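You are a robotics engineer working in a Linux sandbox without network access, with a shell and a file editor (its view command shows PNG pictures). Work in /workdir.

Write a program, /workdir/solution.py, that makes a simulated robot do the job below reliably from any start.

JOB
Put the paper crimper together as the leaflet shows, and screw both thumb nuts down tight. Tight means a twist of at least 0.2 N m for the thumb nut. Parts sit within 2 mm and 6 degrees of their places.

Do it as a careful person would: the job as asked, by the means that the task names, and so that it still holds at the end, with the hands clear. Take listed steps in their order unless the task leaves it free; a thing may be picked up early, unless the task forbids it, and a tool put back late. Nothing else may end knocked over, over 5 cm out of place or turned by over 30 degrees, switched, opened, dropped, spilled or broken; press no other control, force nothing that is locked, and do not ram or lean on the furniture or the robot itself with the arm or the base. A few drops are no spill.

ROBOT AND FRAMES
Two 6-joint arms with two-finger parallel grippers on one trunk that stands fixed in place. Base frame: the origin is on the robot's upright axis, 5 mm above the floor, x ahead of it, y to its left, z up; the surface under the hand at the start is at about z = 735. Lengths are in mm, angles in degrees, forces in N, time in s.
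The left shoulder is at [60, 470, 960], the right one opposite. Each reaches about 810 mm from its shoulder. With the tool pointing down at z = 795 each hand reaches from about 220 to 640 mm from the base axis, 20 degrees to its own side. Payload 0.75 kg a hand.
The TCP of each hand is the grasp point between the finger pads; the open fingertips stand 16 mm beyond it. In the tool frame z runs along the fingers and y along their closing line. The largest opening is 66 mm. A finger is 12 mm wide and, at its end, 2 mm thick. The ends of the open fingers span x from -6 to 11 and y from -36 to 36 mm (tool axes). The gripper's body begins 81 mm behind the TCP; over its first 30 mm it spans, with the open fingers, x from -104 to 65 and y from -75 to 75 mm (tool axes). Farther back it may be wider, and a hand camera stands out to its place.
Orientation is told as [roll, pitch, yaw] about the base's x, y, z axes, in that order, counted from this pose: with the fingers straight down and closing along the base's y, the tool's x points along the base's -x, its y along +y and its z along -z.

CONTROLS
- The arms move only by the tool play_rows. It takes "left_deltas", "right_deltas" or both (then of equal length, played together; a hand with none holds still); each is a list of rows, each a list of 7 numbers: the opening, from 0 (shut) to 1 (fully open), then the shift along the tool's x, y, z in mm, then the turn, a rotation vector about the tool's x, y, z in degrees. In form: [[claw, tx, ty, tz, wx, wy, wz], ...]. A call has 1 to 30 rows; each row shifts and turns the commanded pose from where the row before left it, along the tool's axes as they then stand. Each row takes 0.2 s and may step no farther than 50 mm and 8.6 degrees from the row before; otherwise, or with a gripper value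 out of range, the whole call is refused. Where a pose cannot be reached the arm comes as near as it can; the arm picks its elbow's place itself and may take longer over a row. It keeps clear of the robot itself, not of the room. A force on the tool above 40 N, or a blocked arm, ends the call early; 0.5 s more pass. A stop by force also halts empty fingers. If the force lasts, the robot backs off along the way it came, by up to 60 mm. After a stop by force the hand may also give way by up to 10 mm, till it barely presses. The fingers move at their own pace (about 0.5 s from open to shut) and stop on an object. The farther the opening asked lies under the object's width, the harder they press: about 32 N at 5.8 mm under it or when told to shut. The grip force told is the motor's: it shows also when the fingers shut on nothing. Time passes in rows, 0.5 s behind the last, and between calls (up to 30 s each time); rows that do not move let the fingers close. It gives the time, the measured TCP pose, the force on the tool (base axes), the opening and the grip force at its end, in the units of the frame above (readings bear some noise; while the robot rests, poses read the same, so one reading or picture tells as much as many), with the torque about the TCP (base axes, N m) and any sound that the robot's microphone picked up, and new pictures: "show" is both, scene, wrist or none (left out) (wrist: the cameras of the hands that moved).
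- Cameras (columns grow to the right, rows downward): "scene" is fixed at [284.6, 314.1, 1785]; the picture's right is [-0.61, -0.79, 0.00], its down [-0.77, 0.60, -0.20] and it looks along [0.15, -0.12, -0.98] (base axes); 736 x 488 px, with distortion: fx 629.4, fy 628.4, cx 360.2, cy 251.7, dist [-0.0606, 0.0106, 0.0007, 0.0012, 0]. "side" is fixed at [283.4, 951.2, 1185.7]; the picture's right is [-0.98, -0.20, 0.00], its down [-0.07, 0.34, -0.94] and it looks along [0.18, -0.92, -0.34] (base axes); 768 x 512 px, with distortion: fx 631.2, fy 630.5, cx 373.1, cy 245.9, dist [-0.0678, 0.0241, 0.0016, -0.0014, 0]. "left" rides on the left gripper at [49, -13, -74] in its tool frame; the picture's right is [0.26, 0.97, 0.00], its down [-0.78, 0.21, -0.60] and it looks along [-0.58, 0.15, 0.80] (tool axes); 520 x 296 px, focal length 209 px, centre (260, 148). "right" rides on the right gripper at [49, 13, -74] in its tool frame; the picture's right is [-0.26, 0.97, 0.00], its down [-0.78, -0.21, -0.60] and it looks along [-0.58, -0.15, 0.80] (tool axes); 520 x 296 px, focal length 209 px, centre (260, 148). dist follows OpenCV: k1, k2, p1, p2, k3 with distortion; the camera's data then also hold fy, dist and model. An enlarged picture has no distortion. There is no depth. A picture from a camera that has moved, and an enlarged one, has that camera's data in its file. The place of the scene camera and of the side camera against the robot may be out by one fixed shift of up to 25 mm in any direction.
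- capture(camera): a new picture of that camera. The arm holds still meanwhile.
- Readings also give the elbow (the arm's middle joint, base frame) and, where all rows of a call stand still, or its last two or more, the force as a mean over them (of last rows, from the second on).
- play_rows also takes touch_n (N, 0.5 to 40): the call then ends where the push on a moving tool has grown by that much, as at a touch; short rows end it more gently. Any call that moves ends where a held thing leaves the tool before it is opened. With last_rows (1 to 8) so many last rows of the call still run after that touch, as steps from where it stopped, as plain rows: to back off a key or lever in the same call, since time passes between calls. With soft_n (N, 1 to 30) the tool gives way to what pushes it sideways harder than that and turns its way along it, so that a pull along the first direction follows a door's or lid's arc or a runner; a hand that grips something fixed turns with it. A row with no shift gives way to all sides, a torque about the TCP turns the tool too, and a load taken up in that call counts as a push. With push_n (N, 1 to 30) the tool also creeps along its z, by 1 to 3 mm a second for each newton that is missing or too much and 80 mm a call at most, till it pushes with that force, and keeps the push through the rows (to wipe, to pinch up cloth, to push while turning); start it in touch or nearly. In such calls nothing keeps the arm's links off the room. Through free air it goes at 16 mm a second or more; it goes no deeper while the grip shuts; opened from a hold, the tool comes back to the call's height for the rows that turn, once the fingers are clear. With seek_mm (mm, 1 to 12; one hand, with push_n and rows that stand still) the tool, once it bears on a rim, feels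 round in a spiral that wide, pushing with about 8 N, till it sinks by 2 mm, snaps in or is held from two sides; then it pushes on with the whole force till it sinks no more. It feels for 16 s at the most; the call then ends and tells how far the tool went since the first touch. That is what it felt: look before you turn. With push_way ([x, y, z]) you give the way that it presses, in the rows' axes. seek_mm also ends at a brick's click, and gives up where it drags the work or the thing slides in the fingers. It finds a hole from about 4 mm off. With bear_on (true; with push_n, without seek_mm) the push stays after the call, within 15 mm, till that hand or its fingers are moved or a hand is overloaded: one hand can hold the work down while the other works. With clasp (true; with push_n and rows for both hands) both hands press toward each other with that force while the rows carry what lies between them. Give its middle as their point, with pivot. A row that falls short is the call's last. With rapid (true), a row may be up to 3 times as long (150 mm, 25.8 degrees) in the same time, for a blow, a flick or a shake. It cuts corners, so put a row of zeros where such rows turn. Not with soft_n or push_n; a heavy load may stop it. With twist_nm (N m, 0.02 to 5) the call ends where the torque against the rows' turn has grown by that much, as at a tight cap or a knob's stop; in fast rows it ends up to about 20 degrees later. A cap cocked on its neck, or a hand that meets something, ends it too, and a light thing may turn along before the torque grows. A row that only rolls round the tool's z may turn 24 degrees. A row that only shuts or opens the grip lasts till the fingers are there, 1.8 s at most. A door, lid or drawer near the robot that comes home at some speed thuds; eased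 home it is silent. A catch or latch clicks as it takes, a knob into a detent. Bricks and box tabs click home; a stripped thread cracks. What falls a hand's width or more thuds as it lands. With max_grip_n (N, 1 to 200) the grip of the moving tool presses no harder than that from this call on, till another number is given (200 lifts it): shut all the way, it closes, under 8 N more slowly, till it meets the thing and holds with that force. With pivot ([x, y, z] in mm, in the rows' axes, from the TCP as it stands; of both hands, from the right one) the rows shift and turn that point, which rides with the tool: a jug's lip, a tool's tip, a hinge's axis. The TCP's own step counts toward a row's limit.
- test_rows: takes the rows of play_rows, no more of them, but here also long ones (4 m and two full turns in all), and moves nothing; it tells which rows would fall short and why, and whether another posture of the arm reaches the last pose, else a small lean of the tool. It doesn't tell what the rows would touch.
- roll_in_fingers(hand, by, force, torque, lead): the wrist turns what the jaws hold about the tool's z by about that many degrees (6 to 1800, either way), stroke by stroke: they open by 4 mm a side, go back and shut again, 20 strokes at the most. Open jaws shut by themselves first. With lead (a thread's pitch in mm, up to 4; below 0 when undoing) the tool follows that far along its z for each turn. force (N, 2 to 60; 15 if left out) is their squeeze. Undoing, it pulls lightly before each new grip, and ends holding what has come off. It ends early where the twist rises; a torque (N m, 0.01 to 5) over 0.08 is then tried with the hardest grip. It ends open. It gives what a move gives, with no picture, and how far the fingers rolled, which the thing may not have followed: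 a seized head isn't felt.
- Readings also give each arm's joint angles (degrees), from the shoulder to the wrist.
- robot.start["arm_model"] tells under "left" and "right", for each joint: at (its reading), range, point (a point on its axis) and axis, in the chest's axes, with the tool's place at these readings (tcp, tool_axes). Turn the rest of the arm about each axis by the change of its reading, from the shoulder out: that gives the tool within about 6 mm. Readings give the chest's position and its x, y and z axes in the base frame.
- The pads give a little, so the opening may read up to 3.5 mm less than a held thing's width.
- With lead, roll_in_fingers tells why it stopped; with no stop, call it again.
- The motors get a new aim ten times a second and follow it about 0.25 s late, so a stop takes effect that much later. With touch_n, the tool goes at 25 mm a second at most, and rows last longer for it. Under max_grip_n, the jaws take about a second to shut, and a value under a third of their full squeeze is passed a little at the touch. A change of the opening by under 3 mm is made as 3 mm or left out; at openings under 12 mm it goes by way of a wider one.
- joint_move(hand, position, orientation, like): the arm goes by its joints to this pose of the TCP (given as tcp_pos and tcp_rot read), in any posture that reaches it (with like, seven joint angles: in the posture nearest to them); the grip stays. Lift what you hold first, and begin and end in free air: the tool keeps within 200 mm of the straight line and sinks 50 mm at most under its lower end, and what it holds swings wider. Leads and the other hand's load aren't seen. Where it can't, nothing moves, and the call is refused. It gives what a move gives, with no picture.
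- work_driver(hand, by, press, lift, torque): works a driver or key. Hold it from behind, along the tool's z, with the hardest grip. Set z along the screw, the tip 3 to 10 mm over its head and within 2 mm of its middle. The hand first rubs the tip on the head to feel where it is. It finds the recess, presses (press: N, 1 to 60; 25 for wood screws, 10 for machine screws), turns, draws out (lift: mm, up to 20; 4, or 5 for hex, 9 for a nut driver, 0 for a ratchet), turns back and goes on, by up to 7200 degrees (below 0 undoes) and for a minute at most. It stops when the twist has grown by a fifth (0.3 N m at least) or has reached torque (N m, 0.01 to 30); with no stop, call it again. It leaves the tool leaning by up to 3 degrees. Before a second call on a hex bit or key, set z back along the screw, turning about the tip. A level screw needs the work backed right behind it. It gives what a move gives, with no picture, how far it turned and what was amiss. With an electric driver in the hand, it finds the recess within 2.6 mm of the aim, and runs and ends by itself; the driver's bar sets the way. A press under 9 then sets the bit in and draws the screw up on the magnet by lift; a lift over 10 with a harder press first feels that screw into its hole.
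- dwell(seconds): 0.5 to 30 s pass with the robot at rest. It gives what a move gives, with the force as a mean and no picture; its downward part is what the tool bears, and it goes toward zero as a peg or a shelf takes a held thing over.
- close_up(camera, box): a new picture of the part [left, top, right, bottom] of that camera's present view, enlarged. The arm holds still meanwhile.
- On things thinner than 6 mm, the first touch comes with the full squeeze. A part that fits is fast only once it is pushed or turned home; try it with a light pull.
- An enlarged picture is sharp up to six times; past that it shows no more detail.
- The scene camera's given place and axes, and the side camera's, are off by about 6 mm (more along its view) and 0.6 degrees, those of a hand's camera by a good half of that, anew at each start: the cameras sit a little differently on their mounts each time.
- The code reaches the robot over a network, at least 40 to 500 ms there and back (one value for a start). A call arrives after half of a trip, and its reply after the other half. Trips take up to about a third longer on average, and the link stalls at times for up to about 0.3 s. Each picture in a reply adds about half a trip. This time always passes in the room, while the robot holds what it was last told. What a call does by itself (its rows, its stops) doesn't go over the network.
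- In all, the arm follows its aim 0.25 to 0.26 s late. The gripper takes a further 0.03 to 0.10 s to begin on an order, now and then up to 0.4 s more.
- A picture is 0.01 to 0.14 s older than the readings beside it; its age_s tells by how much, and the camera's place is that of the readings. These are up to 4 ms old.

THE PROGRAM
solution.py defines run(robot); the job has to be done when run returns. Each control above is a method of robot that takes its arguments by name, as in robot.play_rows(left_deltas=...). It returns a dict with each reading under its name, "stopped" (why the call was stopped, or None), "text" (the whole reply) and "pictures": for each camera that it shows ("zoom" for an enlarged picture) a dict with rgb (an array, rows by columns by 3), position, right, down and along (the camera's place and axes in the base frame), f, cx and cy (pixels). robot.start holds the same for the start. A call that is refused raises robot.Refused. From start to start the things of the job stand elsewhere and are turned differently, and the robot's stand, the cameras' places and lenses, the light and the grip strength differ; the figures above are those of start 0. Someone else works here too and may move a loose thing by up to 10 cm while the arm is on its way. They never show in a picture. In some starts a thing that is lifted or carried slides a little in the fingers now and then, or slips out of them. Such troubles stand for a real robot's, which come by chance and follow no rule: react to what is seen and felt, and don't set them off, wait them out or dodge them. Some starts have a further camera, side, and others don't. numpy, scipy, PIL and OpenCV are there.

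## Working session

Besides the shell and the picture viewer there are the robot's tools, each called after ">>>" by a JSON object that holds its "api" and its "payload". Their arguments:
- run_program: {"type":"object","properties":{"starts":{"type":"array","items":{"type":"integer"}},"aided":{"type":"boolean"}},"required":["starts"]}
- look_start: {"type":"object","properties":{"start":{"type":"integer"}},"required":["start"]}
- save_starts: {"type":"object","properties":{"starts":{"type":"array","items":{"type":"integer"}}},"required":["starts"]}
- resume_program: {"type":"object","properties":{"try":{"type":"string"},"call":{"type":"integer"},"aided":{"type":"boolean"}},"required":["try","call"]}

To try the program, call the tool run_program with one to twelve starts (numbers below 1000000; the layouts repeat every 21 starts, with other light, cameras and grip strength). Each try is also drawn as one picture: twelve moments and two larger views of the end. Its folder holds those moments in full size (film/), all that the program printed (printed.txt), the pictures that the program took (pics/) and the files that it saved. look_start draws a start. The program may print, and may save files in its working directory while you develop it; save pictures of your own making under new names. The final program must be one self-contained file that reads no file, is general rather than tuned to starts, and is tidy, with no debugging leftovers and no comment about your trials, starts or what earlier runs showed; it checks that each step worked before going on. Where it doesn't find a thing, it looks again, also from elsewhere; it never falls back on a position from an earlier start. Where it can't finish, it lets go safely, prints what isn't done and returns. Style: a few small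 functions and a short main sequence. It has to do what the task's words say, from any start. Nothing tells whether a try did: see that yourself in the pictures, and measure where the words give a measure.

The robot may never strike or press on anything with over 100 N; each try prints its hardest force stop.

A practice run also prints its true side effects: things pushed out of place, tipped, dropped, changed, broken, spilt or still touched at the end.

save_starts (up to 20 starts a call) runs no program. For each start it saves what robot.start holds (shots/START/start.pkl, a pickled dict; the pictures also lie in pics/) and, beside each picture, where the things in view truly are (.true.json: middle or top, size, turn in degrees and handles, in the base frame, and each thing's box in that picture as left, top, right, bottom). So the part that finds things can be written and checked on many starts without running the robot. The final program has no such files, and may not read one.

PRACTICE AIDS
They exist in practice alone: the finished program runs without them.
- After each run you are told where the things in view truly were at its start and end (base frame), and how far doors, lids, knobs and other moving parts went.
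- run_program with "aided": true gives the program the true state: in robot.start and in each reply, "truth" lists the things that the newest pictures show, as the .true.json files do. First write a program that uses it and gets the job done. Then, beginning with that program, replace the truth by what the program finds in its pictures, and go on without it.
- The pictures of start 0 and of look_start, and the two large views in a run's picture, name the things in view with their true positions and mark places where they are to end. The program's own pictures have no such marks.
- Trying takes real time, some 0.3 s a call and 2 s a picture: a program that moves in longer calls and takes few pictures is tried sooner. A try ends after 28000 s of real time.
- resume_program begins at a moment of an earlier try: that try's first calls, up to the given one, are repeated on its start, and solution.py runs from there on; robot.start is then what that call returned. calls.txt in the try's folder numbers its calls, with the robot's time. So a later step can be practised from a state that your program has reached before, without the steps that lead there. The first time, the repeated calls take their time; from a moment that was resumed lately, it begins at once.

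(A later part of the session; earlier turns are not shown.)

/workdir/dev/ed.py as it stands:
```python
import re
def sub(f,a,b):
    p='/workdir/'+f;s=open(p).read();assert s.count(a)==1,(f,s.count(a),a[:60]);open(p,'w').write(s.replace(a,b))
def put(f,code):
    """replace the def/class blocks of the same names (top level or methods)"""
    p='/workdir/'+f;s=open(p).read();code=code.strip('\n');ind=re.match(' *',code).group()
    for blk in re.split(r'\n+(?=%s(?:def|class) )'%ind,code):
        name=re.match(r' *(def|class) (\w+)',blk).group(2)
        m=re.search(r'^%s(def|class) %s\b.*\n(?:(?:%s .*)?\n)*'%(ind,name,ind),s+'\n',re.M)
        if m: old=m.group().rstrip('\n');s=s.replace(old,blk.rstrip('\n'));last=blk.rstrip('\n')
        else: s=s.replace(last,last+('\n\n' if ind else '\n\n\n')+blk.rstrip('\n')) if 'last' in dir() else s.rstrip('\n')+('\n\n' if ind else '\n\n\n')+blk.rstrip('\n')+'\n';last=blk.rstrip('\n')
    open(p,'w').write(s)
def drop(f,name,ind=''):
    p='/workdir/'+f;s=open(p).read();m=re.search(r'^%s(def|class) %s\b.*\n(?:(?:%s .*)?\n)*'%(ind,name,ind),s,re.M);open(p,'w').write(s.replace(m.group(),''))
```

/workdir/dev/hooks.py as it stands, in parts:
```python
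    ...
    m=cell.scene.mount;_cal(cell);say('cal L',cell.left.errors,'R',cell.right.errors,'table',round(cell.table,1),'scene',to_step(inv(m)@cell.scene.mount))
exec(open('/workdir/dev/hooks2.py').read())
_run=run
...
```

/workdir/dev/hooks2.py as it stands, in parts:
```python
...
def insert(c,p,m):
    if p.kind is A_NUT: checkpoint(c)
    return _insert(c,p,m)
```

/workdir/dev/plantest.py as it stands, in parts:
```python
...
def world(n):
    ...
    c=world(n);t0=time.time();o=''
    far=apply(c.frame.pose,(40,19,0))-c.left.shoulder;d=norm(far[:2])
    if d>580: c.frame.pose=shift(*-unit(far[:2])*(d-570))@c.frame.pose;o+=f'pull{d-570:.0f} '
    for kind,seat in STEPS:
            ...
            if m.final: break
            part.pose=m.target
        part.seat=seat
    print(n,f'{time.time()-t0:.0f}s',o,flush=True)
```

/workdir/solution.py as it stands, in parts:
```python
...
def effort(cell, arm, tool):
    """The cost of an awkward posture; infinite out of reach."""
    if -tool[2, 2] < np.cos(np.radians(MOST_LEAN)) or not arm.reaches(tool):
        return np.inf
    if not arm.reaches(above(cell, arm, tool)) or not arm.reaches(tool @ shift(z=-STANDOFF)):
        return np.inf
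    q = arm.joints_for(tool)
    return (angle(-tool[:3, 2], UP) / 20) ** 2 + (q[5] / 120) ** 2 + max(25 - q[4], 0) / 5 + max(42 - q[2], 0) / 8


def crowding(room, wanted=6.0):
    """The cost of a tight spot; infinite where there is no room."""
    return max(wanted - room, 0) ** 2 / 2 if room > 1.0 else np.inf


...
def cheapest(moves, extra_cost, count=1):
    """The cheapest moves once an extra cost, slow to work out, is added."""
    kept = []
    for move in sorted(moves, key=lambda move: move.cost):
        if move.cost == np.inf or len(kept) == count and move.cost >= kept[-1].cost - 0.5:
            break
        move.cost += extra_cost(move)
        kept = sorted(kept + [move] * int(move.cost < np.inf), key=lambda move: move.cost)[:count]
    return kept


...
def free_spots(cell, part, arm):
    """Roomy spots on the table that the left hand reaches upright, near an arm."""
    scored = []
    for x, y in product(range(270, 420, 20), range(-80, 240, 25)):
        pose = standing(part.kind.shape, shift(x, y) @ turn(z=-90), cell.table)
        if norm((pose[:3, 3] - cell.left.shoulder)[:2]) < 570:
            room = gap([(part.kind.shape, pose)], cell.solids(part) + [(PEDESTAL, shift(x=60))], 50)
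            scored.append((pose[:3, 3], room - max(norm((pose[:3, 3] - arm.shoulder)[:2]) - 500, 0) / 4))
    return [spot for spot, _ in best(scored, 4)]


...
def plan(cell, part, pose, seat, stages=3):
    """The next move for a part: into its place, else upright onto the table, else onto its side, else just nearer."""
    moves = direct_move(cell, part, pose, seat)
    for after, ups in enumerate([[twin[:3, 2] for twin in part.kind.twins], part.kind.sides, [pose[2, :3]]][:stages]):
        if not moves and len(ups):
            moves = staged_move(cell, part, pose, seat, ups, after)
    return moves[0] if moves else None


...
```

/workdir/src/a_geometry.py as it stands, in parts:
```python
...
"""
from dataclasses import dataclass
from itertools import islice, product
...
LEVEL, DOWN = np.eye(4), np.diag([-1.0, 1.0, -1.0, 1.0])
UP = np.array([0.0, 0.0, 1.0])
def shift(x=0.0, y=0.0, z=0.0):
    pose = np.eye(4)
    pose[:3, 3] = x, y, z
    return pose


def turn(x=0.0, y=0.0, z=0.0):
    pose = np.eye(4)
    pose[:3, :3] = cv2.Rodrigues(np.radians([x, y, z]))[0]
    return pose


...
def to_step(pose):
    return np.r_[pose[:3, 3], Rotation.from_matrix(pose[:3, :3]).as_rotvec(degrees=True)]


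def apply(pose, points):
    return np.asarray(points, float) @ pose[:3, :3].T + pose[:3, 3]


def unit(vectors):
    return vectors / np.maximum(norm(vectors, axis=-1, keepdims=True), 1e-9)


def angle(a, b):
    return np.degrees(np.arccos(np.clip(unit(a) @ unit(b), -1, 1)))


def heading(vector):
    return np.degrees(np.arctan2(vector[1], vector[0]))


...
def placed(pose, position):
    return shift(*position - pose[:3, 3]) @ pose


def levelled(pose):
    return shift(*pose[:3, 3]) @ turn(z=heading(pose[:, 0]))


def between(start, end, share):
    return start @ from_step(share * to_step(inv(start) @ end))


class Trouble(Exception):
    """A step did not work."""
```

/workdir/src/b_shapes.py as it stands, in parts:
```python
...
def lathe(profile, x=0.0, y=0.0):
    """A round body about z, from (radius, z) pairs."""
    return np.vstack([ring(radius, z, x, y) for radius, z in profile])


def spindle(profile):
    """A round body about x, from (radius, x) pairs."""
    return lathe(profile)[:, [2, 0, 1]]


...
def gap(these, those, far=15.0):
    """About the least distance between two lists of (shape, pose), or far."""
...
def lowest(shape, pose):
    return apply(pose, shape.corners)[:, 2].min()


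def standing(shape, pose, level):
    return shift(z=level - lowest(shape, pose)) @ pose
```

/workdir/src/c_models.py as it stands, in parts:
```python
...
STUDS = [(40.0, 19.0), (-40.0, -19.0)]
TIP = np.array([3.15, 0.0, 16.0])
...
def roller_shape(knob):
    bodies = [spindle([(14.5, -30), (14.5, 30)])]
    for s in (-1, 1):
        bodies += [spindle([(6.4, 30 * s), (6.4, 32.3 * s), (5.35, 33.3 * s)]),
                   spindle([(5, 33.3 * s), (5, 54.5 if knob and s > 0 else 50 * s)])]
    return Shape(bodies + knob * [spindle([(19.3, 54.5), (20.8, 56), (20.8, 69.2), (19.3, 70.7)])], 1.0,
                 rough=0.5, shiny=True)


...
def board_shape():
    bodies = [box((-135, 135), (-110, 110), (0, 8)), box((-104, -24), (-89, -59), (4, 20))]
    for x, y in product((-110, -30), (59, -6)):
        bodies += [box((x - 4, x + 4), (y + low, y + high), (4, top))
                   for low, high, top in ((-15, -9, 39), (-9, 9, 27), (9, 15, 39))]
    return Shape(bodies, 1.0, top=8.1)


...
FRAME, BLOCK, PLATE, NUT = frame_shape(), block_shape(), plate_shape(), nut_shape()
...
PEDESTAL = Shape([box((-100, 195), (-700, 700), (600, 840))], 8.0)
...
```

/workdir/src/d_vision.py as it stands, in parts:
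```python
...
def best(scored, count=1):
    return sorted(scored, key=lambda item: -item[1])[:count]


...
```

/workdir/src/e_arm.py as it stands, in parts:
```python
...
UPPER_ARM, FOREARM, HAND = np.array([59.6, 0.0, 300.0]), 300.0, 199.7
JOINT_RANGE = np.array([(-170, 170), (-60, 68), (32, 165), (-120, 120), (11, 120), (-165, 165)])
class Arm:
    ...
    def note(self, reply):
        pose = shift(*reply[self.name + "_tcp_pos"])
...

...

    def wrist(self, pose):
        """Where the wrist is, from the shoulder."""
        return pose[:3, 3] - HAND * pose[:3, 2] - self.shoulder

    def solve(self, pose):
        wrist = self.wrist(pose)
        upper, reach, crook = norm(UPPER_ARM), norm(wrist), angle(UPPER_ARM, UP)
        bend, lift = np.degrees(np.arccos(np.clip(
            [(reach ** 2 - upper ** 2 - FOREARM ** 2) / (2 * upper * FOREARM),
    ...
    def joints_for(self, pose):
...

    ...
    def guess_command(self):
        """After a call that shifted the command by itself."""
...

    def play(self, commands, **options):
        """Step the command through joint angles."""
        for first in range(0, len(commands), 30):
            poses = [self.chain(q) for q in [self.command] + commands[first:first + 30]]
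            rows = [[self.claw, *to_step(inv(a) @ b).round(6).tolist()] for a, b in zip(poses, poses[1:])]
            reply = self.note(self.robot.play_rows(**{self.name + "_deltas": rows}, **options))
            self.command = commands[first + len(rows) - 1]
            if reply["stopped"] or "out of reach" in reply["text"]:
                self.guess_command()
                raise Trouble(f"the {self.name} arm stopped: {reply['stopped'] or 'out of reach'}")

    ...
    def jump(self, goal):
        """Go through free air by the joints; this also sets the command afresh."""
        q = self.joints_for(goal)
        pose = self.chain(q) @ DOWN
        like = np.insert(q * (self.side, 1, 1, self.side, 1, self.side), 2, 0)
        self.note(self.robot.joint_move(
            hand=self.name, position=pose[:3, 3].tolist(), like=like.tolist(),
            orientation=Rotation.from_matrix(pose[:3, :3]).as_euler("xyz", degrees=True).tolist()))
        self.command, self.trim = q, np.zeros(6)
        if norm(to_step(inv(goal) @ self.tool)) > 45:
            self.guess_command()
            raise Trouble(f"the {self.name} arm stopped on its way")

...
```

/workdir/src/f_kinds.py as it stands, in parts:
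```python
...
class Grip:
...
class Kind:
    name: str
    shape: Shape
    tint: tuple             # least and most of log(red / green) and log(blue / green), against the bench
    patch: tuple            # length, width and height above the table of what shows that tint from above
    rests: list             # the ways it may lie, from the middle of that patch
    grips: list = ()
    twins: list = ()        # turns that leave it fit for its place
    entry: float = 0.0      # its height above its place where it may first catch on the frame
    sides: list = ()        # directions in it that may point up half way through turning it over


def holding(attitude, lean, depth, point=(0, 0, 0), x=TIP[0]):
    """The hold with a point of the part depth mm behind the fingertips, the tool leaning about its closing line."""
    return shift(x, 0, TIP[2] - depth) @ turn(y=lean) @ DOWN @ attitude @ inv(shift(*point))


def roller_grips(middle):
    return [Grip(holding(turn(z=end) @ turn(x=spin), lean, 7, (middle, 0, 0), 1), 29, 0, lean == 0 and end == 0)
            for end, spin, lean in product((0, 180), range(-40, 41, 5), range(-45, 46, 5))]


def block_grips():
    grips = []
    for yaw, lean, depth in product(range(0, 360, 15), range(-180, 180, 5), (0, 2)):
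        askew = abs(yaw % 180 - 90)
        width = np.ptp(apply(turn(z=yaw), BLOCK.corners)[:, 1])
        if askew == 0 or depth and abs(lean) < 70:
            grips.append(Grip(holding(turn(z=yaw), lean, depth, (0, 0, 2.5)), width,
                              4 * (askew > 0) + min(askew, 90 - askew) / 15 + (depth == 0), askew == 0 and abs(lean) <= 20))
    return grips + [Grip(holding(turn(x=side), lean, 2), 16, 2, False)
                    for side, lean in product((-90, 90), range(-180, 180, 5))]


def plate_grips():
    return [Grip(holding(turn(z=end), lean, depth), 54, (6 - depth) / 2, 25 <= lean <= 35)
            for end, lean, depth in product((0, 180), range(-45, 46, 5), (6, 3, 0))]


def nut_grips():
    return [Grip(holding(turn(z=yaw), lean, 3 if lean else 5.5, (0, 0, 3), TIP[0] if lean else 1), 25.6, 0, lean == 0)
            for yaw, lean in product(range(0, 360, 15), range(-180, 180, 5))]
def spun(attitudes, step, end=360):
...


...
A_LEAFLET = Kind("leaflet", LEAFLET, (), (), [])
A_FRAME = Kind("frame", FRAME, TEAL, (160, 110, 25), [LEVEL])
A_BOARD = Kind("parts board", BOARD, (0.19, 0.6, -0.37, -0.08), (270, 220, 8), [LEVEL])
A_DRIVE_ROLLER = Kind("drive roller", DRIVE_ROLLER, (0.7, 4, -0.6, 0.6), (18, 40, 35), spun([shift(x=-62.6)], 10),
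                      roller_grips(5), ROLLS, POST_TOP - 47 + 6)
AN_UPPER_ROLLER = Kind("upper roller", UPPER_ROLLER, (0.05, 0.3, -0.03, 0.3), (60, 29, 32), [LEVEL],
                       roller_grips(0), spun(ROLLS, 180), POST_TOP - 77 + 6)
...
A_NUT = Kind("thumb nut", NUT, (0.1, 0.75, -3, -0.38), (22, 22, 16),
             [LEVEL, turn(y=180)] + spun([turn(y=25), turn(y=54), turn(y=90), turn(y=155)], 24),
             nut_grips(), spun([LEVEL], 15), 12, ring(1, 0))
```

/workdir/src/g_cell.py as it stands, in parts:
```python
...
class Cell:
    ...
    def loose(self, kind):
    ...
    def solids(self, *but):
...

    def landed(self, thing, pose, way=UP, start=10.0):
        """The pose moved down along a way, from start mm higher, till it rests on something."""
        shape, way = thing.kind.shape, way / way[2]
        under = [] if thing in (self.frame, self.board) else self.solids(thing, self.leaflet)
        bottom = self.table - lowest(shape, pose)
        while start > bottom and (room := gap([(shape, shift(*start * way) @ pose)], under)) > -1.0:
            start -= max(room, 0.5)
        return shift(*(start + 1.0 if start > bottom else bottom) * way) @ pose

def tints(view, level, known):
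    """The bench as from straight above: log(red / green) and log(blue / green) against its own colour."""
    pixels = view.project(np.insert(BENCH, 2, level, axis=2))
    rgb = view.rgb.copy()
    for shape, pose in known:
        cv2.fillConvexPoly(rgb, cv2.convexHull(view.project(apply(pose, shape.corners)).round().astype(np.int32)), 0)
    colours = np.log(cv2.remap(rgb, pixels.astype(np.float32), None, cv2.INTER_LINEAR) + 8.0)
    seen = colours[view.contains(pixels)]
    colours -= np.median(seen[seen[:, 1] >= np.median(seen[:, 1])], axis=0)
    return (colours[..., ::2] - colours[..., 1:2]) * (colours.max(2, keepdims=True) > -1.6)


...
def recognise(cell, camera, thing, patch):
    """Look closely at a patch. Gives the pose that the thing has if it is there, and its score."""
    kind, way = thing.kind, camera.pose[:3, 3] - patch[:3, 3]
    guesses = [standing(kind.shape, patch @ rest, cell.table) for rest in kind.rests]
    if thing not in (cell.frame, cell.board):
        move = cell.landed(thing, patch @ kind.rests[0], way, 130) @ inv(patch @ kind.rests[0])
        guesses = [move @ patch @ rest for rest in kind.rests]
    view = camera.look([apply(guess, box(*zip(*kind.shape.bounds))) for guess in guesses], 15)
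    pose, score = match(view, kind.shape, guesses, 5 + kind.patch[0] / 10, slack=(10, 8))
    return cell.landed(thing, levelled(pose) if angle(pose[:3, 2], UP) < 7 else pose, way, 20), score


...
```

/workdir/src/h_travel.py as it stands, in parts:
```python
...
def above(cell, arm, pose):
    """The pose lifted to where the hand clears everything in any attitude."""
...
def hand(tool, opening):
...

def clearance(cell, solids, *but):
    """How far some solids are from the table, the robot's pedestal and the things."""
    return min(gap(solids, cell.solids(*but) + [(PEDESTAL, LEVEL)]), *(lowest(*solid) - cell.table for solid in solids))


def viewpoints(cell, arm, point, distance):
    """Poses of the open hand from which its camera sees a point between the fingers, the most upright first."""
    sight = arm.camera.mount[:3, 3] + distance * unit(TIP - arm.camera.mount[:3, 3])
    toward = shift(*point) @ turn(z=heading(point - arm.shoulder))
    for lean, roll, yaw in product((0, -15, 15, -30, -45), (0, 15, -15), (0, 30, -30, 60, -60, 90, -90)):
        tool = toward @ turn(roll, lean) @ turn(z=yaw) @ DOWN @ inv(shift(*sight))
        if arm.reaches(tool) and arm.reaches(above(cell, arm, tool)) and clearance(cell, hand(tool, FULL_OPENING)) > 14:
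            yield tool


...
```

```bash
cd /workdir && cat > src/i_plan.py <<'EOF'
# ---------------------------------------------------------------- choosing a grip

STANDOFF, SPARE = 40.0, 11.0
MOST_LEAN = 56.0
EASY_REACH = 535.0
LEANING = np.array([DOWN @ turn(y=lean) for lean in range(-50, 51, 5)])


@dataclass
class Move:
    cost: float
    arm: Arm
    grip: Grip
    target: np.ndarray = None   # where the thing goes: on the table or, if final, in the frame
    final: bool = False


def effort(cell, arm, tool):
    """The cost of an awkward posture; infinite out of reach."""
    lean, ready = angle(-tool[:3, 2], UP), tool @ shift(z=-STANDOFF)
    if lean > MOST_LEAN or not arm.reaches(tool, ready, above(cell, arm, ready), above(cell, arm, tool), tool):
        return np.inf
    q = arm.joints_for(tool)
    return (lean / 20) ** 2 + (q[5] / 120) ** 2 + max(25 - q[4], 0) / 5 + max(45 - q[2], 0) / 4


def crowding(room, wanted=6.0):
    """The cost of a tight spot; infinite where there is no room."""
    return max(wanted - room, 0) ** 2 / 2 if room > 1.0 else np.inf


def tightness(cell, part, pose, grip):
    """The cost of what is in the hand's way as it takes or leaves a part."""
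    tool = pose @ inv(grip.hold)
    ready = tool @ shift(z=-STANDOFF)
    room = gap(hand(tool, grip.width + SPARE + 4), [(part.kind.shape, pose)])
    for on_way in (tool, between(tool, ready, 0.4), ready, shift(z=25) @ tool, shift(z=60) @ tool):
        if room > 1:
            room = min(room, clearance(cell, hand(on_way, grip.width + SPARE), part))
    return crowding(room)


def cheapest(moves, extra_cost, count=1):
    """The cheapest moves once an extra cost, slow to work out, is added."""
    kept = []
    for move in sorted(moves, key=lambda move: move.cost):
        if move.cost == np.inf or len(kept) == count and move.cost >= kept[-1].cost - 0.5:
            break
        move.cost += extra_cost(move)
        kept = sorted(kept + [move] * int(move.cost < np.inf), key=lambda move: move.cost)[:count]
    return kept


def pickups(cell, part, pose, arms, grips, count):
    moves = [Move(grip.cost + effort(cell, arm, pose @ inv(grip.hold)), arm, grip) for arm, grip in product(arms, grips)]
    return cheapest(moves, lambda move: tightness(cell, part, pose, move.grip), count)


def direct_moves(cell, part, pose, seat):
    """The best way, if there is one, for the left hand to take a part straight to its place."""
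    def tool(move, height):
        return cell.frame.pose @ shift(z=height) @ move.target @ inv(move.grip.hold)

    picks = pickups(cell, part, pose, [cell.left], [grip for grip in part.kind.grips if grip.final], 12)
    moves = [Move(pick.cost, pick.arm, pick.grip, seat @ twin, True) for twin, pick in product(part.kind.twins, picks)]
    for move in moves:
        move.cost += effort(cell, move.arm, tool(move, 0))
    return cheapest(moves, lambda move: crowding(clearance(cell, hand(tool(move, 7), move.grip.width + 6), part), 4))


def free_spots(cell, part, arm):
    """Roomy spots on the table that the left hand reaches upright, near an arm."""
    scored = []
    for x, y in product(range(270, 420, 20), range(-80, 340, 25)):
        pose = standing(part.kind.shape, shift(x, y) @ turn(z=-90), cell.table)
        if norm((pose[:3, 3] - cell.left.shoulder)[:2]) < 560:
            room = gap([(part.kind.shape, pose)], cell.solids(part) + [(PEDESTAL, shift(x=60))], 50)
            scored.append((pose[:3, 3], room - max(norm((pose[:3, 3] - arm.shoulder)[:2]) - 500, 0) / 4))
    return [spot for spot, _ in best(scored, 4)]


def attitudes(part, grip, ups):
    """How a held part can meet the table with one of some directions in it about up, each with its cost."""
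    parts = LEANING @ grip.hold
    off = np.degrees(np.arccos(np.clip((parts[:, 2, :3] @ np.transpose(ups)).max(1), -1, 1)))
    return [(parts[k], off[k] / 2 + 16 * (1 + LEANING[k, 2, 2]))
            for k in np.flatnonzero(off < (11 if part.kind.small else 2))
            if min(lowest(*solid) for solid in hand(LEANING[k], 0)) > lowest(part.kind.shape, parts[k])]


def put_downs(cell, part, arm, grip, choices):
    """The best places on the table for a held part, in one of some attitudes."""
    def extra_cost(move):
        room = gap([(part.kind.shape, move.target)], cell.solids(part))
        return crowding(room - 6, 9) + tightness(cell, part, move.target, grip)

    targets = [(standing(part.kind.shape, placed(attitude, spot), cell.table), cost)
               for (held, cost), spot in product(choices, free_spots(cell, part, arm)) for attitude in spun([held], 30)]
    return cheapest([Move(cost + effort(cell, arm, target @ inv(grip.hold)) / 2, arm, grip, target)
                     for target, cost in targets], extra_cost, 6)


def staged_moves(cell, part, pose, grips, ups):
    """Ways to lay a part within the left hand's reach with one of some directions in it up, the best first."""
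    choices = {}
    for grip in grips:
        if ways := attitudes(part, grip, ups):
            choices[replace(grip, cost=grip.cost + min(cost for _, cost in ways))] = ways
    for pick in pickups(cell, part, pose, cell.arms, choices, 4):
        yield from put_downs(cell, part, pick.arm, pick.grip, choices[pick.grip])


def plan(cell, part, seat):
    """The next move for a part: into its place, else upright onto the table, else onto its side, else just nearer."""
    kind, pose = part.kind, part.pose
    upright = [twin[2, :3] for twin in kind.twins]
    yield from direct_moves(cell, part, pose, seat)
    yield from (move for move in staged_moves(cell, part, pose, kind.grips, upright)
                if direct_moves(cell, part, move.target, seat))
    if kind.small:
        yield from (move for move in staged_moves(cell, part, pose, kind.grips, kind.sides)
                    if any(staged_moves(cell, part, move.target, kind.grips, upright)))
        yield from staged_moves(cell, part, pose, rough_grips(kind.shape, pose), [pose[2, :3]])
    raise Trouble(f"no hand can take the {kind.name}")


def frame_move(cell):
    """The best slide, if any, to bring the frame within easy reach and out of the way to the small parts."""
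    frame, start = cell.frame, cell.frame.pose
    near = [part for part in cell.things
            if part.kind.small and part.pose is not None and norm((part.pose - start)[:2, 3]) < 220]

    def extra_cost(move):
        cost = 0
        if move.grip:
            cost = crowding(min(gap([(FRAME, between(start, move.target, share))], cell.solids(frame))
                                for share in np.linspace(0.2, 1, 6)), 12)
        frame.pose = move.target
        for part in near:
            picks = pickups(cell, part, part.pose, cell.arms, rough_grips(part.kind.shape, part.pose), 1)
            cost += max(picks[0].cost - 9, 0) if picks else 40
        frame.pose = start
        return cost

    moves = [Move(0, cell.left, None, start)]
    for pick, length, way in product(pickups(cell, frame, start, [cell.left], A_FRAME.grips, 1),
                                     range(30, 250, 30), range(90, 166, 15)):
        moves.append(Move(4 + length / 50, cell.left, pick.grip, shift(*length * turn(z=way)[:3, 0]) @ start))
    for move in moves:
        move.cost += max(norm((apply(move.target, (*STUDS[0], 0)) - move.arm.shoulder)[:2]) - EASY_REACH, 0) / 5
    return cheapest(moves, extra_cost)[0]
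EOF
cat > /tmp/e.py <<'EOF'
import sys;sys.path.insert(0,'/workdir/dev')
from ed import *
sub('src/a_geometry.py','import dataclass','import dataclass, replace')
sub('src/c_models.py','spindle([(14.5, -30), (14.5, 30)])','spindle([(13.9, -29.3), (14.8, -28.4), (14.8, 28.4), (13.9, 29.3)])')
sub('src/c_models.py','(6.4, 30 * s)','(6.4, 29.3 * s)')
sub('src/c_models.py','54.5 if knob','54 if knob');sub('src/c_models.py','(19.3, 54.5), (20.8, 56), (20.8, 69.2), (19.3, 70.7)','(19.3, 54), (20.8, 55.5), (20.8, 69.5), (19.3, 71)')
sub('src/c_models.py','    for x, y in product((-110, -30), (59, -6)):','    bodies += [lathe([(3, 4), (3, 16)], x, -72) for x in (50, 100)]\n    for x, y in product((-110, -30), (59, -6)):')
f='src/f_kinds.py'
sub(f,'turning it over\n','turning it over\n\n    @property\n    def small(self):\n        return self.patch[0] == self.patch[1]\n')
put(f,'''
def roller_grips(middle):
    return [Grip(holding(turn(z=end) @ turn(x=spin), lean, 7, (middle, 0, 0), 1), 30, 0, lean == 0 and end == 0)
            for end, spin, lean in product((0, 180), range(-40, 41, 5), range(-45, 46, 5))]
def block_grips():
    across = [Grip(holding(turn(z=side), lean, depth, (0, 0, 2.5)), 20, depth == 0, abs(lean) <= 20)
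              for side, lean, depth in product((-90, 90), range(-180, 180, 5), (0, 2))]
    return across + [Grip(holding(turn(x=side), lean, 2), 16, 2, False)
                     for side, lean in product((-90, 90), range(-180, 180, 5))]
def plate_grips():
    return [Grip(holding(turn(z=end), lean, depth), 54, (6 - depth) / 2, -15 <= lean <= 35)
            for end, lean, depth in product((0, 180), range(-45, 46, 5), (6, 2, 0))]
def nut_grips():
    return [Grip(holding(turn(z=yaw), lean, 3 if lean else 5.5, (0, 0, 3), TIP[0] if lean else 1), 25.6, 0, lean == 0)
            for yaw, lean in product(range(0, 360, 15), range(-180, 180, 5))]
def post_grips():
    return [Grip(holding(turn(z=side), lean, 0, (-40, -16, 60)), 12, 0, False)
            for side, lean in product((-90, 90), range(-30, 31, 5))]
def rough_grips(shape, pose):
    """Grips of a small part as it lies, from all sides."""
    ways = [(way, np.ptp(apply(way, shape.corners)[:, 1])) for way in spun([placed(pose, np.zeros(3))], 15)]
    return [Grip(holding(way, lean, 2), width, (width - 16) / 4, False)
            for (way, width), lean in product(ways, range(-50, 51, 5))]
''')
sub(f,'(160, 110, 25), [LEVEL])','(160, 110, 25), [LEVEL], post_grips())')
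put('src/e_arm.py','''
    def reaches(self, *poses):
        """Whether the arm gets from pose to pose within its joints' ranges."""
        last = None
        for pose in poses:
            if norm(self.wrist(pose)) > norm(UPPER_ARM) + FOREARM:
                return False
            q = self.joints_for(pose)
            if (q != np.clip(q, *JOINT_RANGE.T)).any() or last is not None and abs(q - last).max() > 70:
                return False
            last = q
        return True
''')
sub('src/e_arm.py','        self.note(self.robot.joint_move(','        reply = self.note(self.robot.joint_move(')
sub('src/e_arm.py','''        if norm(to_step(inv(goal) @ self.tool)) > 45:
            self.guess_command()
            raise Trouble(f"the {self.name} arm stopped on its way")''','''        self.check(reply)''')
sub('src/e_arm.py','''            if reply["stopped"] or "out of reach" in reply["text"]:
                self.guess_command()
                raise Trouble(f"the {self.name} arm stopped: {reply['stopped'] or 'out of reach'}")''','            self.check(reply)')
sub('src/e_arm.py','    def play(self','''    def check(self, reply):
        if reply["stopped"] or "out of reach" in reply["text"]:
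            self.guess_command()
            raise Trouble(f"the {self.name} arm stopped: {reply['stopped'] or 'out of reach'}")

    def play(self''')
sub('src/h_travel.py','arm.reaches(tool) and arm.reaches(above(cell, arm, tool))','arm.reaches(tool, above(cell, arm, tool))')
put('src/h_travel.py','''
def clearance(cell, solids, *but):
    """How far some solids are from the robot's pedestal, the things and the table, whose height is known best."""
    over_table = min(lowest(*solid) for solid in solids) - cell.table
    return min(3 * over_table, gap(solids, cell.solids(*but) + [(PEDESTAL, LEVEL)]))
''')
put('src/g_cell.py','''
    def landed(self, thing, pose, way=UP, start=10.0):
        """The pose moved down along a way, from start mm higher, till it rests on something. Rollers tip too."""
        shape, way, rests = thing.kind.shape, way / way[2], []
        under = [] if thing in (self.frame, self.board) else self.solids(thing, self.leaflet)
        for pose in [levelled(pose) @ turn(y=tip) for tip in (0, -4, 4, -8, 8)] if shape.shiny else [pose]:
            height, bottom = start, self.table - lowest(shape, pose)
            while height > bottom and (room := gap([(shape, shift(*height * way) @ pose)], under)) > -1.0:
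                height -= max(room, 0.5)
            rests.append(shift(*(height + 1.0 if height > bottom else bottom) * way) @ pose)
        return min(rests, key=lambda rest: rest[2, 3])
''')
sub('src/g_cell.py','\n\ndef tints','\n\n\ndef tints')
sub('src/g_cell.py','''        move = cell.landed(thing, patch @ kind.rests[0], way, 130) @ inv(patch @ kind.rests[0])
        guesses = [move @ patch @ rest for rest in kind.rests]''','''        first = cell.landed(thing, patch @ kind.rests[0], way, 130)
        guesses = [placed(rest, first[:3, 3]) if kind.small else cell.landed(thing, patch @ rest, way, 30)
                   for rest in kind.rests]''')
sub('dev/plantest.py','''    far=apply(c.frame.pose,(40,19,0))-c.left.shoulder;d=norm(far[:2])
    if d>580: c.frame.pose=shift(*-unit(far[:2])*(d-570))@c.frame.pose;o+=f'pull{d-570:.0f} \'''','''    m=frame_move(c);o+=f'{(m.target-c.frame.pose)[:2,3].round()} {time.time()-t0:.0f}s ';c.frame.pose=m.target''')
sub('dev/plantest.py','''            m=plan(c,part,part.pose,seat)
            if m is None: o+='NONE ';break''','''            try: m=next(plan(c,part,seat))
            except Trouble: o+='NONE ';break''')
sub('dev/plantest.py','part.pose=m.target\n','part.pose=c.landed(part,m.target)\n')
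EOF
python /tmp/e.py; cd dev; (timeout 400 python plantest.py 0 1 2 3 4 5 6 7 8 9 > /tmp/p1.txt 2>&1 &  timeout 400 python plantest.py 10 11 12 13 14 15 16 17 18 19 > /tmp/p2.txt 2>&1; wait); cat /tmp/p1.txt /tmp/p2.txt
```

```text
Traceback (most recent call last):
  File "/workdir/dev/plantest.py", line 19, in <module>
    m=frame_move(c);o+=f'{(m.target-c.frame.pose)[:2,3].round()} {time.time()-t0:.0f}s ';c.frame.pose=m.target
  File "/workdir/src/i_plan.py", line 131, in frame_move
    if part.kind.small and part.pose is not None and norm((part.pose - start)[:2, 3]) < 220]
       ^^^^^^^^^^^^^^^
  File "/workdir/src/f_kinds.py", line 25, in small
    return self.patch[0] == self.patch[1]
           ~~~~~~~~~~^^^
IndexError: tuple index out of range
Traceback (most recent call last):
  File "/workdir/dev/plantest.py", line 19, in <module>
    m=frame_move(c);o+=f'{(m.target-c.frame.pose)[:2,3].round()} {time.time()-t0:.0f}s ';c.frame.pose=m.target
  File "/workdir/src/i_plan.py", line 131, in frame_move
    if part.kind.small and part.pose is not None and norm((part.pose - start)[:2, 3]) < 220]
       ^^^^^^^^^^^^^^^
  File "/workdir/src/f_kinds.py", line 25, in small
    return self.patch[0] == self.patch[1]
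           ~~~~~~~~~~^^^
IndexError: tuple index out of range
```

```bash
cd /workdir && sed -i 's/return self.patch\[0\] == self.patch\[1\]/return np.ptp(self.shape.corners) < 30/' src/f_kinds.py; cat > dev/pt.sh <<'EOF'
cd /workdir/dev; export OMP_NUM_THREADS=1 OPENBLAS_NUM_THREADS=1; (timeout 400 python plantest.py 0 1 2 3 4 5 6 7 8 9 > /tmp/p1.txt 2>&1 &  timeout 400 python plantest.py 10 11 12 13 14 15 16 17 18 19 > /tmp/p2.txt 2>&1; wait); cat /tmp/p1.txt /tmp/p2.txt
EOF
bash dev/pt.sh
```

```text
0 3s [-26.  15.] 0s | r L20>0(3) | r L5>0(1) | b R0>0(0) L0>0(0) | b R0>0(0) L0>0(0) | p L0>0(1) | n L0>0(0) | n R0>0(0) L0>0(0) 
1 6s [-106.  106.] 0s | r R7>5(0) L4>0(0) | r R0>0(0) L0>0(0) | b R40>50(9) L0>0(0) | b R0>0(0) L0>0(0) | p R0>0(0) L0>0(2) | n R0>0(0) L0>0(0) | n R0>0(0) L0>0(0) 
2 3s [0. 0.] 0s | r L25>0(8) | r L10>0(1) | b R10>10(1) L0>0(0) | b L15>10(4) | p L0>0(1) | n R0>0(0) L0>0(0) | n L0>0(0) 
3 3s [0. 0.] 0s | r L10>0(1) | r L0>0(0) | b L20>20(7) | b R5>5(0) L0>0(0) | p L0>0(0) | n R0>0(0) L0>0(0) | n L30>30(4) L0>0(0) 
4 6s [0. 0.] 0s | r L38>35(5) L4>0(1) | r L21>15(1) L0>0(0) | b R10>10(0) L0>0(0) | b R0>0(0) L0>0(0) | p L15>15(2) | n R0>0(0) L0>0(0) | n R0>0(0) L0>0(0) 
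5 4s [0. 0.] 0s | r L21>15(1) L4>0(0) | r L15>0(1) | b R0>0(0) L0>0(0) | b R0>0(0) L0>0(0) | p L0>0(0) | n R10>10(0) L0>0(0) | n R5>5(0) L0>0(0) 
6 3s [0. 0.] 0s | r L25>0(8) | r L10>0(1) | b L0>0(0) | b R11>15(1) L0>0(0) | p L0>0(0) | n R10>10(0) L0>0(0) | n R32>50(12) L5>0(0) 
7 4s [0. 0.] 0s | r L29>25(3) L4>0(0) | r L20>0(2) | b R0>0(0) L0>0(0) | b L0>0(0) | p L5>5(0) | n L25>25(2) L0>0(0) | n R5>5(0) L0>0(0) 
8 6s [-64.  64.] 0s | r NONE | r R18>10(0) L0>0(0) | b L10>10(1) | b R35>35(5) R42>40(11) L41>50(9) L0>0(1) | p L35>35(8) | n R5>5(0) L0>0(0) | n R5>5(0) L0>0(0) 
9 4s [0. 0.] 0s | r L22>10(0) L4>0(1) | r L15>0(1) | b R45>45(8) L0>0(0) | b R34>15(1) L0>0(0) | p L0>0(0) | n R0>0(0) L0>0(0) | n L0>0(0) 
10 4s [-15.  26.] 0s | r L25>15(1) L4>0(1) | r L15>0(1) | b R30>30(3) L0>0(0) | b L0>0(0) | p L0>0(1) | n R0>0(0) L0>0(0) | n R0>0(0) L0>0(0) 
11 5s [-16.  58.] 0s | r R25>15(1) L4>0(1) | r R11>5(0) L0>0(1) | b R0>0(0) L0>0(0) | b R20>20(1) L0>0(0) | p L15>15(2) | n R0>0(0) L0>0(0) | n R0>0(0) L0>0(0) 
12 4s [-42.  42.] 0s | r L29>25(2) L4>0(0) | r L20>0(3) | b R30>30(3) L0>0(1) | b L31>10(5) | p L5>5(1) | n R0>0(0) L0>0(0) | n R0>0(0) L0>0(0) 
13 4s [0. 0.] 0s | r NONE | r R33>30(3) L0>0(0) | b L0>0(0) | b L20>20(2) | p L30>30(6) | n R0>0(0) L0>0(0) | n NONE 
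14 6s [-45.  78.] 0s | r R28>20(1) L4>0(0) | r R16>5(0) L0>0(0) | b L35>35(5) L0>0(0) | b R5>5(0) L0>0(0) | p L30>30(7) | n L10>10(0) L0>0(0) | n R15>15(1) L0>0(0) 
15 3s [-30.  52.] 0s | r NONE | r NONE | b L0>0(0) | b L0>0(0) | p L30>30(5) | n R30>30(3) L0>0(0) | n R10>10(0) L0>0(0) 
16 5s [-60. 104.] 0s | r R28>20(1) L4>0(1) | r R18>10(0) L0>0(0) | b R10>10(0) L0>0(0) | b R0>0(0) L0>0(0) | p R5>5(1) L0>0(2) | n L0>0(0) | n R20>10(0) L0>0(0) 
17 9s [0. 0.] 0s | r NONE | r L25>0(4) | b R35>35(5) L0>0(0) L0>0(0) L0>0(0) L0>0(0) | b L0>0(0) | p L10>10(1) | n R0>0(0) L0>0(0) | n R0>0(0) L0>0(0) 
18 5s [-30.  52.] 0s | r L29>25(2) L4>0(0) | r L25>0(5) | b R0>0(0) L0>0(0) | b R0>0(0) L0>0(0) | p L10>10(1) | n R0>0(0) L0>0(0) | n R10>10(0) L0>0(0) 
19 3s [0. 0.] 0s | r L20>0(4) | r L5>0(1) | b L30>30(4) L11>15(1) | b L0>0(0) | p L0>0(1) | n R15>15(1) L0>0(0) | n L0>0(0) 
```

```bash
cd /workdir/dev && cat > /tmp/d.py <<'EOF'
import sys;sys.path.insert(0,'/workdir/dev')
from plantest import *
for n,kind,k in((8,A_DRIVE_ROLLER,0),(13,A_DRIVE_ROLLER,0),(15,AN_UPPER_ROLLER,0),(17,A_DRIVE_ROLLER,0),(13,A_NUT,1)):
    c=world(n);c.frame.pose=frame_move(c).target;p=c.loose(kind)[k]
    print(n,kind.name,p.pose[:3,3],'leaflet',c.leaflet.pose[:3,3],heading(c.leaflet.pose[:,0]))
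    for G in [kind.grips]+[rough_grips(kind.shape,p.pose)]*kind.small:
        ms=[(effort(c,a,p.pose@inv(g.hold)),a,g) for a in c.arms for g in G];ms=sorted([m for m in ms if m[0]<np.inf],key=lambda m:m[0]);print(' reachable',len(ms),[(m.arm.name,round(m.cost,1)) for m in pickups(c,p,p.pose,c.arms,G,4)])
        for e,a,g in ms[:3]:
            t=p.pose@inv(g.hold);print('  ',a.name,round(e,1),t[:3,2],{x.kind.name[:6]:round(float(r),1) for x in c.things if (r:=gap(hand(t,g.width+SPARE),[(x.kind.shape,x.pose)]))<8})
    print(' staged',[(round(heading(m.target[:,0])),round(m.cost)) for m in staged_moves(c,p,p.pose,kind.grips,[t[2,:3] for t in kind.twins])][:12])
EOF
python /tmp/d.py | sed 's/np.float64//g'
```

```text
8 drive roller [611.27 -46.53 762.  ] leaflet [711.89 128.18 731.69] -92.55443739001663Traceback (most recent call last):
  File "/tmp/d.py", line 6, in <module>
    for G in [kind.grips]+[rough_grips(kind.shape,p.pose)]*kind.small:
                          ~~~~~~~~~~~~~~~~~~~~~~~~~~~~~~~~^~~~~~~~~~~
TypeError: can't multiply sequence by non-int of type 'numpy.bool'
```

```bash
cd /workdir/dev && sed -i 's/\*kind.small/*int(kind.small)/' /tmp/d.py; python /tmp/d.py | sed 's/np.float64//g'
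```

```text
8 drive roller [611.27 -46.53 762.  ] leaflet [711.89 128.18 731.69] -92.55443739001663
 reachable 66 []
   right 3.0 [ 0.46  0.29 -0.84] {'parts ': 1.5, 'drive ': 6.1, 'upper ': -3.5}
   right 3.4 [ 0.55  0.21 -0.81] {'parts ': 3.3, 'drive ': 6.2, 'upper ': -7.2}
   right 3.4 [ 0.35  0.45 -0.82] {'parts ': -0.8, 'drive ': 6.0, 'upper ': -0.1}
 staged []
13 drive roller [634.73  -9.53 777.  ] leaflet [751.37 155.26 732.89] -92.5745561659844
 reachable 13 []
   right 6.5 [ 0.61  0.38 -0.69] {'parts ': -9.0, 'drive ': 6.0, 'upper ': -10.3, 'top pl': 5.5}
   right 6.8 [ 0.51  0.54 -0.67] {'parts ': -10.3, 'drive ': 5.9, 'upper ': -8.3}
   right 7.1 [ 0.59  0.46 -0.66] {'parts ': -9.2, 'drive ': 5.9, 'upper ': -10.3, 'top pl': 5.6}
 staged []
15 upper roller [542. -35. 771.] leaflet [692.73 117.91 739.33] -84.70060677771602
 reachable 203 [('right', (1.4)), ('right', (1.4)), ('right', (1.5)), ('right', (1.9))]
   right 1.4 [ 0.32  0.14 -0.94] {'upper ': 6.2, 'top pl': 5.7}
   right 1.4 [ 0.2   0.3  -0.93] {'upper ': 6.1, 'top pl': 6.5}
   right 1.5 [ 0.3   0.23 -0.93] {'upper ': 6.2, 'top pl': 5.7}
 staged []
17 drive roller [622.73  42.47 763.  ] leaflet [652.31 210.58 729.68] -89.73906675722549
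 reachable 38 []
   left 4.2 [ 0.51 -0.38 -0.77] {'parts ': 0.7, 'drive ': 6.0, 'upper ': -8.7}
   left 4.6 [ 0.6  -0.3  -0.74] {'parts ': 2.1, 'drive ': 6.0, 'upper ': -11.3, 'top pl': 4.8}
   left 4.6 [ 0.53 -0.3  -0.79] {'parts ': 3.5, 'drive ': 6.1, 'upper ': -8.0}
 staged []
13 thumb nut [637.  214.  752.9] leaflet [751.37 155.26 732.89] -92.5745561659844
 reachable 117 [('left', (0.7)), ('left', (1.2)), ('left', (1.8)), ('left', (2.0))]
   left 0.6 [ 0.24 -0.08 -0.97] {'frame': 5.5, 'thumb ': 5.4}
   left 0.6 [ 0.21 -0.14 -0.97] {'frame': 4.3, 'thumb ': 5.4}
   left 1.0 [ 0.32 -0.11 -0.94] {'frame': -0.1, 'thumb ': 5.5}
 reachable 108 [('left', (3.0)), ('left', (4.6)), ('left', (5.2)), ('left', (5.6))]
   left 0.6 [ 0.22 -0.13 -0.97] {'frame': 7.7, 'thumb ': 5.5}
   left 0.6 [ 0.25 -0.07 -0.97] {'frame': 3.9, 'thumb ': 5.5}
   left 1.0 [ 0.3  -0.17 -0.94] {'frame': -1.0, 'thumb ': 5.5}
 staged [(15, 1), (15, 1), (15, 1), (45, 1), (45, 1), (45, 1), (90, 2), (30, 2), (30, 2), (90, 2), (30, 2), (30, 2)]
```

```bash
cd /workdir
cat > /tmp/e.py <<'EOF'
import sys;sys.path.insert(0,'/workdir/dev')
from ed import *
f='src/i_plan.py'
drop(f,'frame_move')
sub(f,'EASY_REACH = 535.0\n','')
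put(f,'''
def free_spots(cell, part, arm):
    """Roomy spots on the table within easy reach of an arm and of the left one."""
    scored = []
    for x, y in product(range(270, 420, 25), range(-130, 340, 30)):
        pose = standing(part.kind.shape, shift(x, y) @ turn(z=-90), cell.table)
        room = gap([(part.kind.shape, pose)], cell.solids(part) + [(PEDESTAL, shift(x=45))], 45)
        scored.append((pose[:3, 3], room - sum(each.beyond(pose[:3, 3], 520) ** 2 / 120 for each in (arm, cell.left))))
    return [spot for spot, _ in best(scored, 5)]
''')
open('/workdir/'+f,'a').write('''def frame_awkwardness(cell, pose):
    """The cost of a frame that is far from the left arm, or in its way to a small part."""
    places = [part.pose[:2, 3] for part in cell.things if part.kind.small and part.pose is not None]
    ways = [place + 70 * unit(cell.left.shoulder[:2] - place) for place in places]
    return (cell.left.beyond(apply(pose, (*STUDS[0], 0)), 535)
            + sum(max(140 - norm(way - pose[:2, 3]), 0) for way in ways)) / 5


def board_awkwardness(cell, pose):
    """The cost of a board whose far cradle is hard to reach."""
    return min(arm.beyond(apply(pose, (-65, 59, 0)), 655) for arm in cell.arms) / 3


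def best_slide(cell, thing, awkwardness):
    """The move, with no grip if it is best left alone, that brings the frame or the board to a handier place."""
    shape, start = thing.kind.shape, thing.pose
    around = [solid for solid in cell.solids() if gap([(shape, start)], [solid]) > 3] + [(PEDESTAL, LEVEL)]

    def in_the_way(move):
        room = min(gap([(shape, between(start, move.target, share))], around, 40) for share in np.linspace(0.2, 1, 6))
        return max(gap([(shape, start)], around, 40) - room, 0) / 6 + 8 * (room < 2)

    moves = [Move(awkwardness(cell, start), None, None, start)]
    for arm, length, way in product(cell.arms, range(30, 250, 15), range(90, 271, 15)):
        target = shift(*length * turn(z=way)[:3, 0]) @ start
        moves.append(Move(4 + length / 50 + awkwardness(cell, target), arm, None, target))
    return cheapest(moves, in_the_way)[0]
''')
put(f,'''
def handiest_place(cell, thing, awkwardness):
    """Where the frame or the board is best slid to; its own pose if it is best left alone."""
    shape, start = thing.kind.shape, thing.pose
    around = [solid for solid in cell.solids() if gap([(shape, start)], [solid]) > 3] + [(PEDESTAL, LEVEL)]

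    def in_the_way(move):
        room = min(gap([(shape, between(start, move.target, share))], around, 40) for share in np.linspace(0.2, 1, 6))
        return max(gap([(shape, start)], around, 40) - room, 0) / 6 + 8 * (room < 2)

    moves = [Move(awkwardness(cell, start), target=start)]
    for length, way in product(range(30, 250, 15), range(90, 271, 15)):
        target = shift(*length * turn(z=way)[:3, 0]) @ start
        moves.append(Move(4 + length / 50 + awkwardness(cell, target), target=target))
    return cheapest(moves, in_the_way)[0].target
''')
drop(f,'best_slide')
sub(f,'    arm: Arm\n    grip: Grip\n','    arm: Arm = None\n    grip: Grip = None\n')
sub(f,'''        yield from (move for move in staged_moves(cell, part, pose, kind.grips, kind.sides)
                    if any(staged_moves(cell, part, move.target, kind.grips, upright)))
        yield from staged_moves(cell, part, pose, rough_grips(kind.shape, pose), [pose[2, :3]])
''','''        yield from (move for move in staged_moves(cell, part, pose, kind.grips, kind.sides)
                    if any(staged_moves(cell, part, move.target, kind.grips, upright)))
        yield from (move for move in staged_moves(cell, part, pose, rough_grips(kind.shape, pose), [pose[2, :3]])
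                    if any(staged_moves(cell, part, move.target, kind.grips, [*upright, *kind.sides])))
''')
sub(f,'''        yield from put_downs(cell, part, pick.arm, pick.grip, choices[pick.grip])''','''        for move in put_downs(cell, part, pick.arm, pick.grip, choices[pick.grip]):
            yield replace(move, cost=move.cost + pick.cost)''')
put(f,'''
def put_downs(cell, part, arm, grip, choices):
    """The best places on the table for a held part, in one of some attitudes; one for each way it may face."""
    def extra_cost(move):
        room = gap([(part.kind.shape, move.target)], cell.solids(part))
        return crowding(room - 6, 9) + tightness(cell, part, move.target, grip)

    spots, moves = free_spots(cell, part, arm), []
    for yaw in range(0, 360, 30):
        targets = [(standing(part.kind.shape, placed(turn(z=yaw) @ attitude, spot), cell.table), cost)
                   for (attitude, cost), spot in product(choices, spots)]
        moves += cheapest([Move(cost + effort(cell, arm, target @ inv(grip.hold)) / 2, arm, grip, target)
                           for target, cost in targets], extra_cost)
    return sorted(moves, key=lambda move: move.cost)
''')
put('src/e_arm.py','''
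    def wrist(self, pose):
        """Where the wrist is, from the shoulder."""
        return pose[:3, 3] - HAND * pose[:3, 2] - self.shoulder
    def beyond(self, point, radius):
        """How far a point lies outside a circle round the shoulder, seen from above."""
        return max(norm((point - self.shoulder)[:2]) - radius, 0)
''')
f='src/f_kinds.py'
drop(f,'post_grips')
sub(f,'def rough_grips','''def post_grips(point, width, yaw):
    """Grips of a post by which its owner can be slid over the table."""
    return [Grip(holding(turn(z=yaw + side), lean, 0, point), width, 0, False)
            for side, lean in product((0, 180), range(-45, 46, 5))]


def rough_grips''')
sub(f,'[LEVEL], post_grips())','[LEVEL], post_grips((-40, -16, 60), 12, 90))')
sub(f,'(270, 220, 8), [LEVEL])','(270, 220, 8), [LEVEL],\n               post_grips((-28, -6, 20), 30, 0))')
sub('dev/plantest.py','''    m=frame_move(c);o+=f'{(m.target-c.frame.pose)[:2,3].round()} {time.time()-t0:.0f}s ';c.frame.pose=m.target''','''    for th,aw in((c.frame,frame_awkwardness),(c.board,board_awkwardness)):
        T=handiest_place(c,th,aw);D=T@inv(th.pose)
        if T is th.pose: o+='- ';continue
        o+=f'{D[:2,3].round().astype(int)}'+''.join(f'{m.arm.name[0]}{m.cost:.0f}' for m in pickups(c,th,th.pose,c.arms,th.kind.grips,1))+' '
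        for x in [x for x in c.things if gap([(th.kind.shape,th.pose)],[(x.kind.shape,x.pose)])<=3]: x.pose=D@x.pose''')
EOF
python /tmp/e.py; bash dev/pt.sh | sed 's/R0>0(0) L0>0(0)/=/g'
```

```text
0 3s [-26  15]l0 - | r L20>0(3) | r L5>0(1) | b = | b = | p L0>0(1) | n L0>0(0) | n = 
1 7s [-106  106]l0 - | r R7>5(1) L4>0(0) | r = | b R40>50(20) L0>0(0) | b = | p R0>0(2) L0>0(2) | n = | n = 
2 3s - - | r L25>0(8) | r L10>0(1) | b R10>10(2) L5>5(1) | b L15>10(4) | p L0>0(1) | n = | n L0>0(0) 
3 4s - - | r L10>0(1) | r L0>0(0) | b L20>20(7) | b R5>5(0) L0>0(0) | p L0>0(0) | n = | n L30>30(8) L0>0(0) 
4 7s - [-39  22]r4 | r L21>15(4) L4>0(0) | r L20>0(1) | b R10>10(3) L0>0(0) | b = | p L5>5(0) | n = | n = 
5 5s - - | r L21>15(3) L4>0(0) | r L15>0(1) | b = | b = | p L0>0(0) | n R10>10(1) L0>0(0) | n R5>5(0) L0>0(0) 
6 3s - - | r L25>0(8) | r L10>0(1) | b L0>0(0) | b R11>15(5) L0>0(0) | p L0>0(0) | n R10>10(1) L0>0(0) | n R32>50(24) L5>0(0) 
7 4s [ 0 60]l0 [-30   0]r2 | r L22>10(2) L4>0(0) | r L15>0(1) | b = | b L0>0(0) | p L0>0(0) | n L15>15(3) L0>0(0) | n R5>5(0) L0>0(0) 
8 11s [-64  64]l0 [-22 -39]r2 | r R21>5(2) L4>0(0) | r R7>5(0) L0>0(0) | b L10>10(1) | b R35>35(13) L0>0(0) R38>40(24) L51>40(17) L0>0(0) | p R0>0(2) L0>0(2) | n R5>5(0) L0>0(0) | n R5>5(0) L0>0(0) 
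9 4s - - | r L22>10(2) L4>0(0) | r L15>0(1) | b R45>45(24) L0>0(0) | b R34>15(5) L0>0(0) | p L0>0(0) | n = | n L0>0(0) 
10 5s [-15  26]l0 - | r L25>15(4) L4>0(1) | r L15>0(1) | b R30>30(11) L0>0(0) | b L0>0(0) | p L0>0(1) | n = | n = 
11 6s [-22  39]l0 - | r R25>15(4) L4>0(1) | r R11>5(1) L0>0(1) | b = | b R20>20(5) L0>0(0) | p L15>15(2) | n = | n = 
12 4s [-42  42]l0 [-8 29]l3 | r L25>0(10) | r L15>0(1) | b R35>35(11) L0>0(0) | b L28>0(3) | p L0>0(0) | n = | n = 
13 5s [-74  74]l0 [ -27 -101]r4 | r R21>15(3) L4>0(1) | r R7>5(0) L0>0(1) | b L0>0(0) | b L20>20(2) | p R0>0(2) L0>0(3) | n = | n L15>15(2) L0>0(0) 
14 5s [-31 116]l0 [-29  -8]r1 | r R22>10(2) L4>0(0) | r R7>5(1) L0>0(0) | b L35>35(16) L0>0(0) | b R5>5(2) L0>0(0) | p L30>30(5) | n L0>0(0) | n R10>10(1) L0>0(0) 
15 5s [-39  23]l0 [-16 -58]r3 | r R22>10(3) L11>0(1) | r R7>5(2) L0>0(1) | b L0>0(0) | b L0>0(0) | p R0>0(2) L0>0(3) | n R20>20(3) L0>0(0) | n R5>5(0) L0>0(0) 
16 5s [-52  91]l0 [-45   0]r1 | r R22>10(2) L4>0(1) | r R11>5(1) L0>0(0) | b R10>10(1) L0>0(0) | b = | p L25>25(5) | n L0>0(0) | n R20>10(2) L0>0(0) 
17 5s - [-42  42] | r L20>0(4) | r L5>0(0) | b R25>25(6) L37>50(21) L45>40(22) L5>0(0) | b L0>0(0) | p L0>0(0) | n = | n = 
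18 5s [-39  22]l0 [-15  26]l5 | r L21>15(3) L4>0(0) | r L15>0(1) | b = | b R0>0(6) L0>0(0) | p L0>0(0) | n = | n R10>10(1) L0>0(0) 
19 3s - - | r L20>0(4) | r L5>0(1) | b L30>30(12) L11>15(1) | b L0>0(0) | p L0>0(1) | n R15>15(2) L0>0(0) | n L0>0(0) 
```

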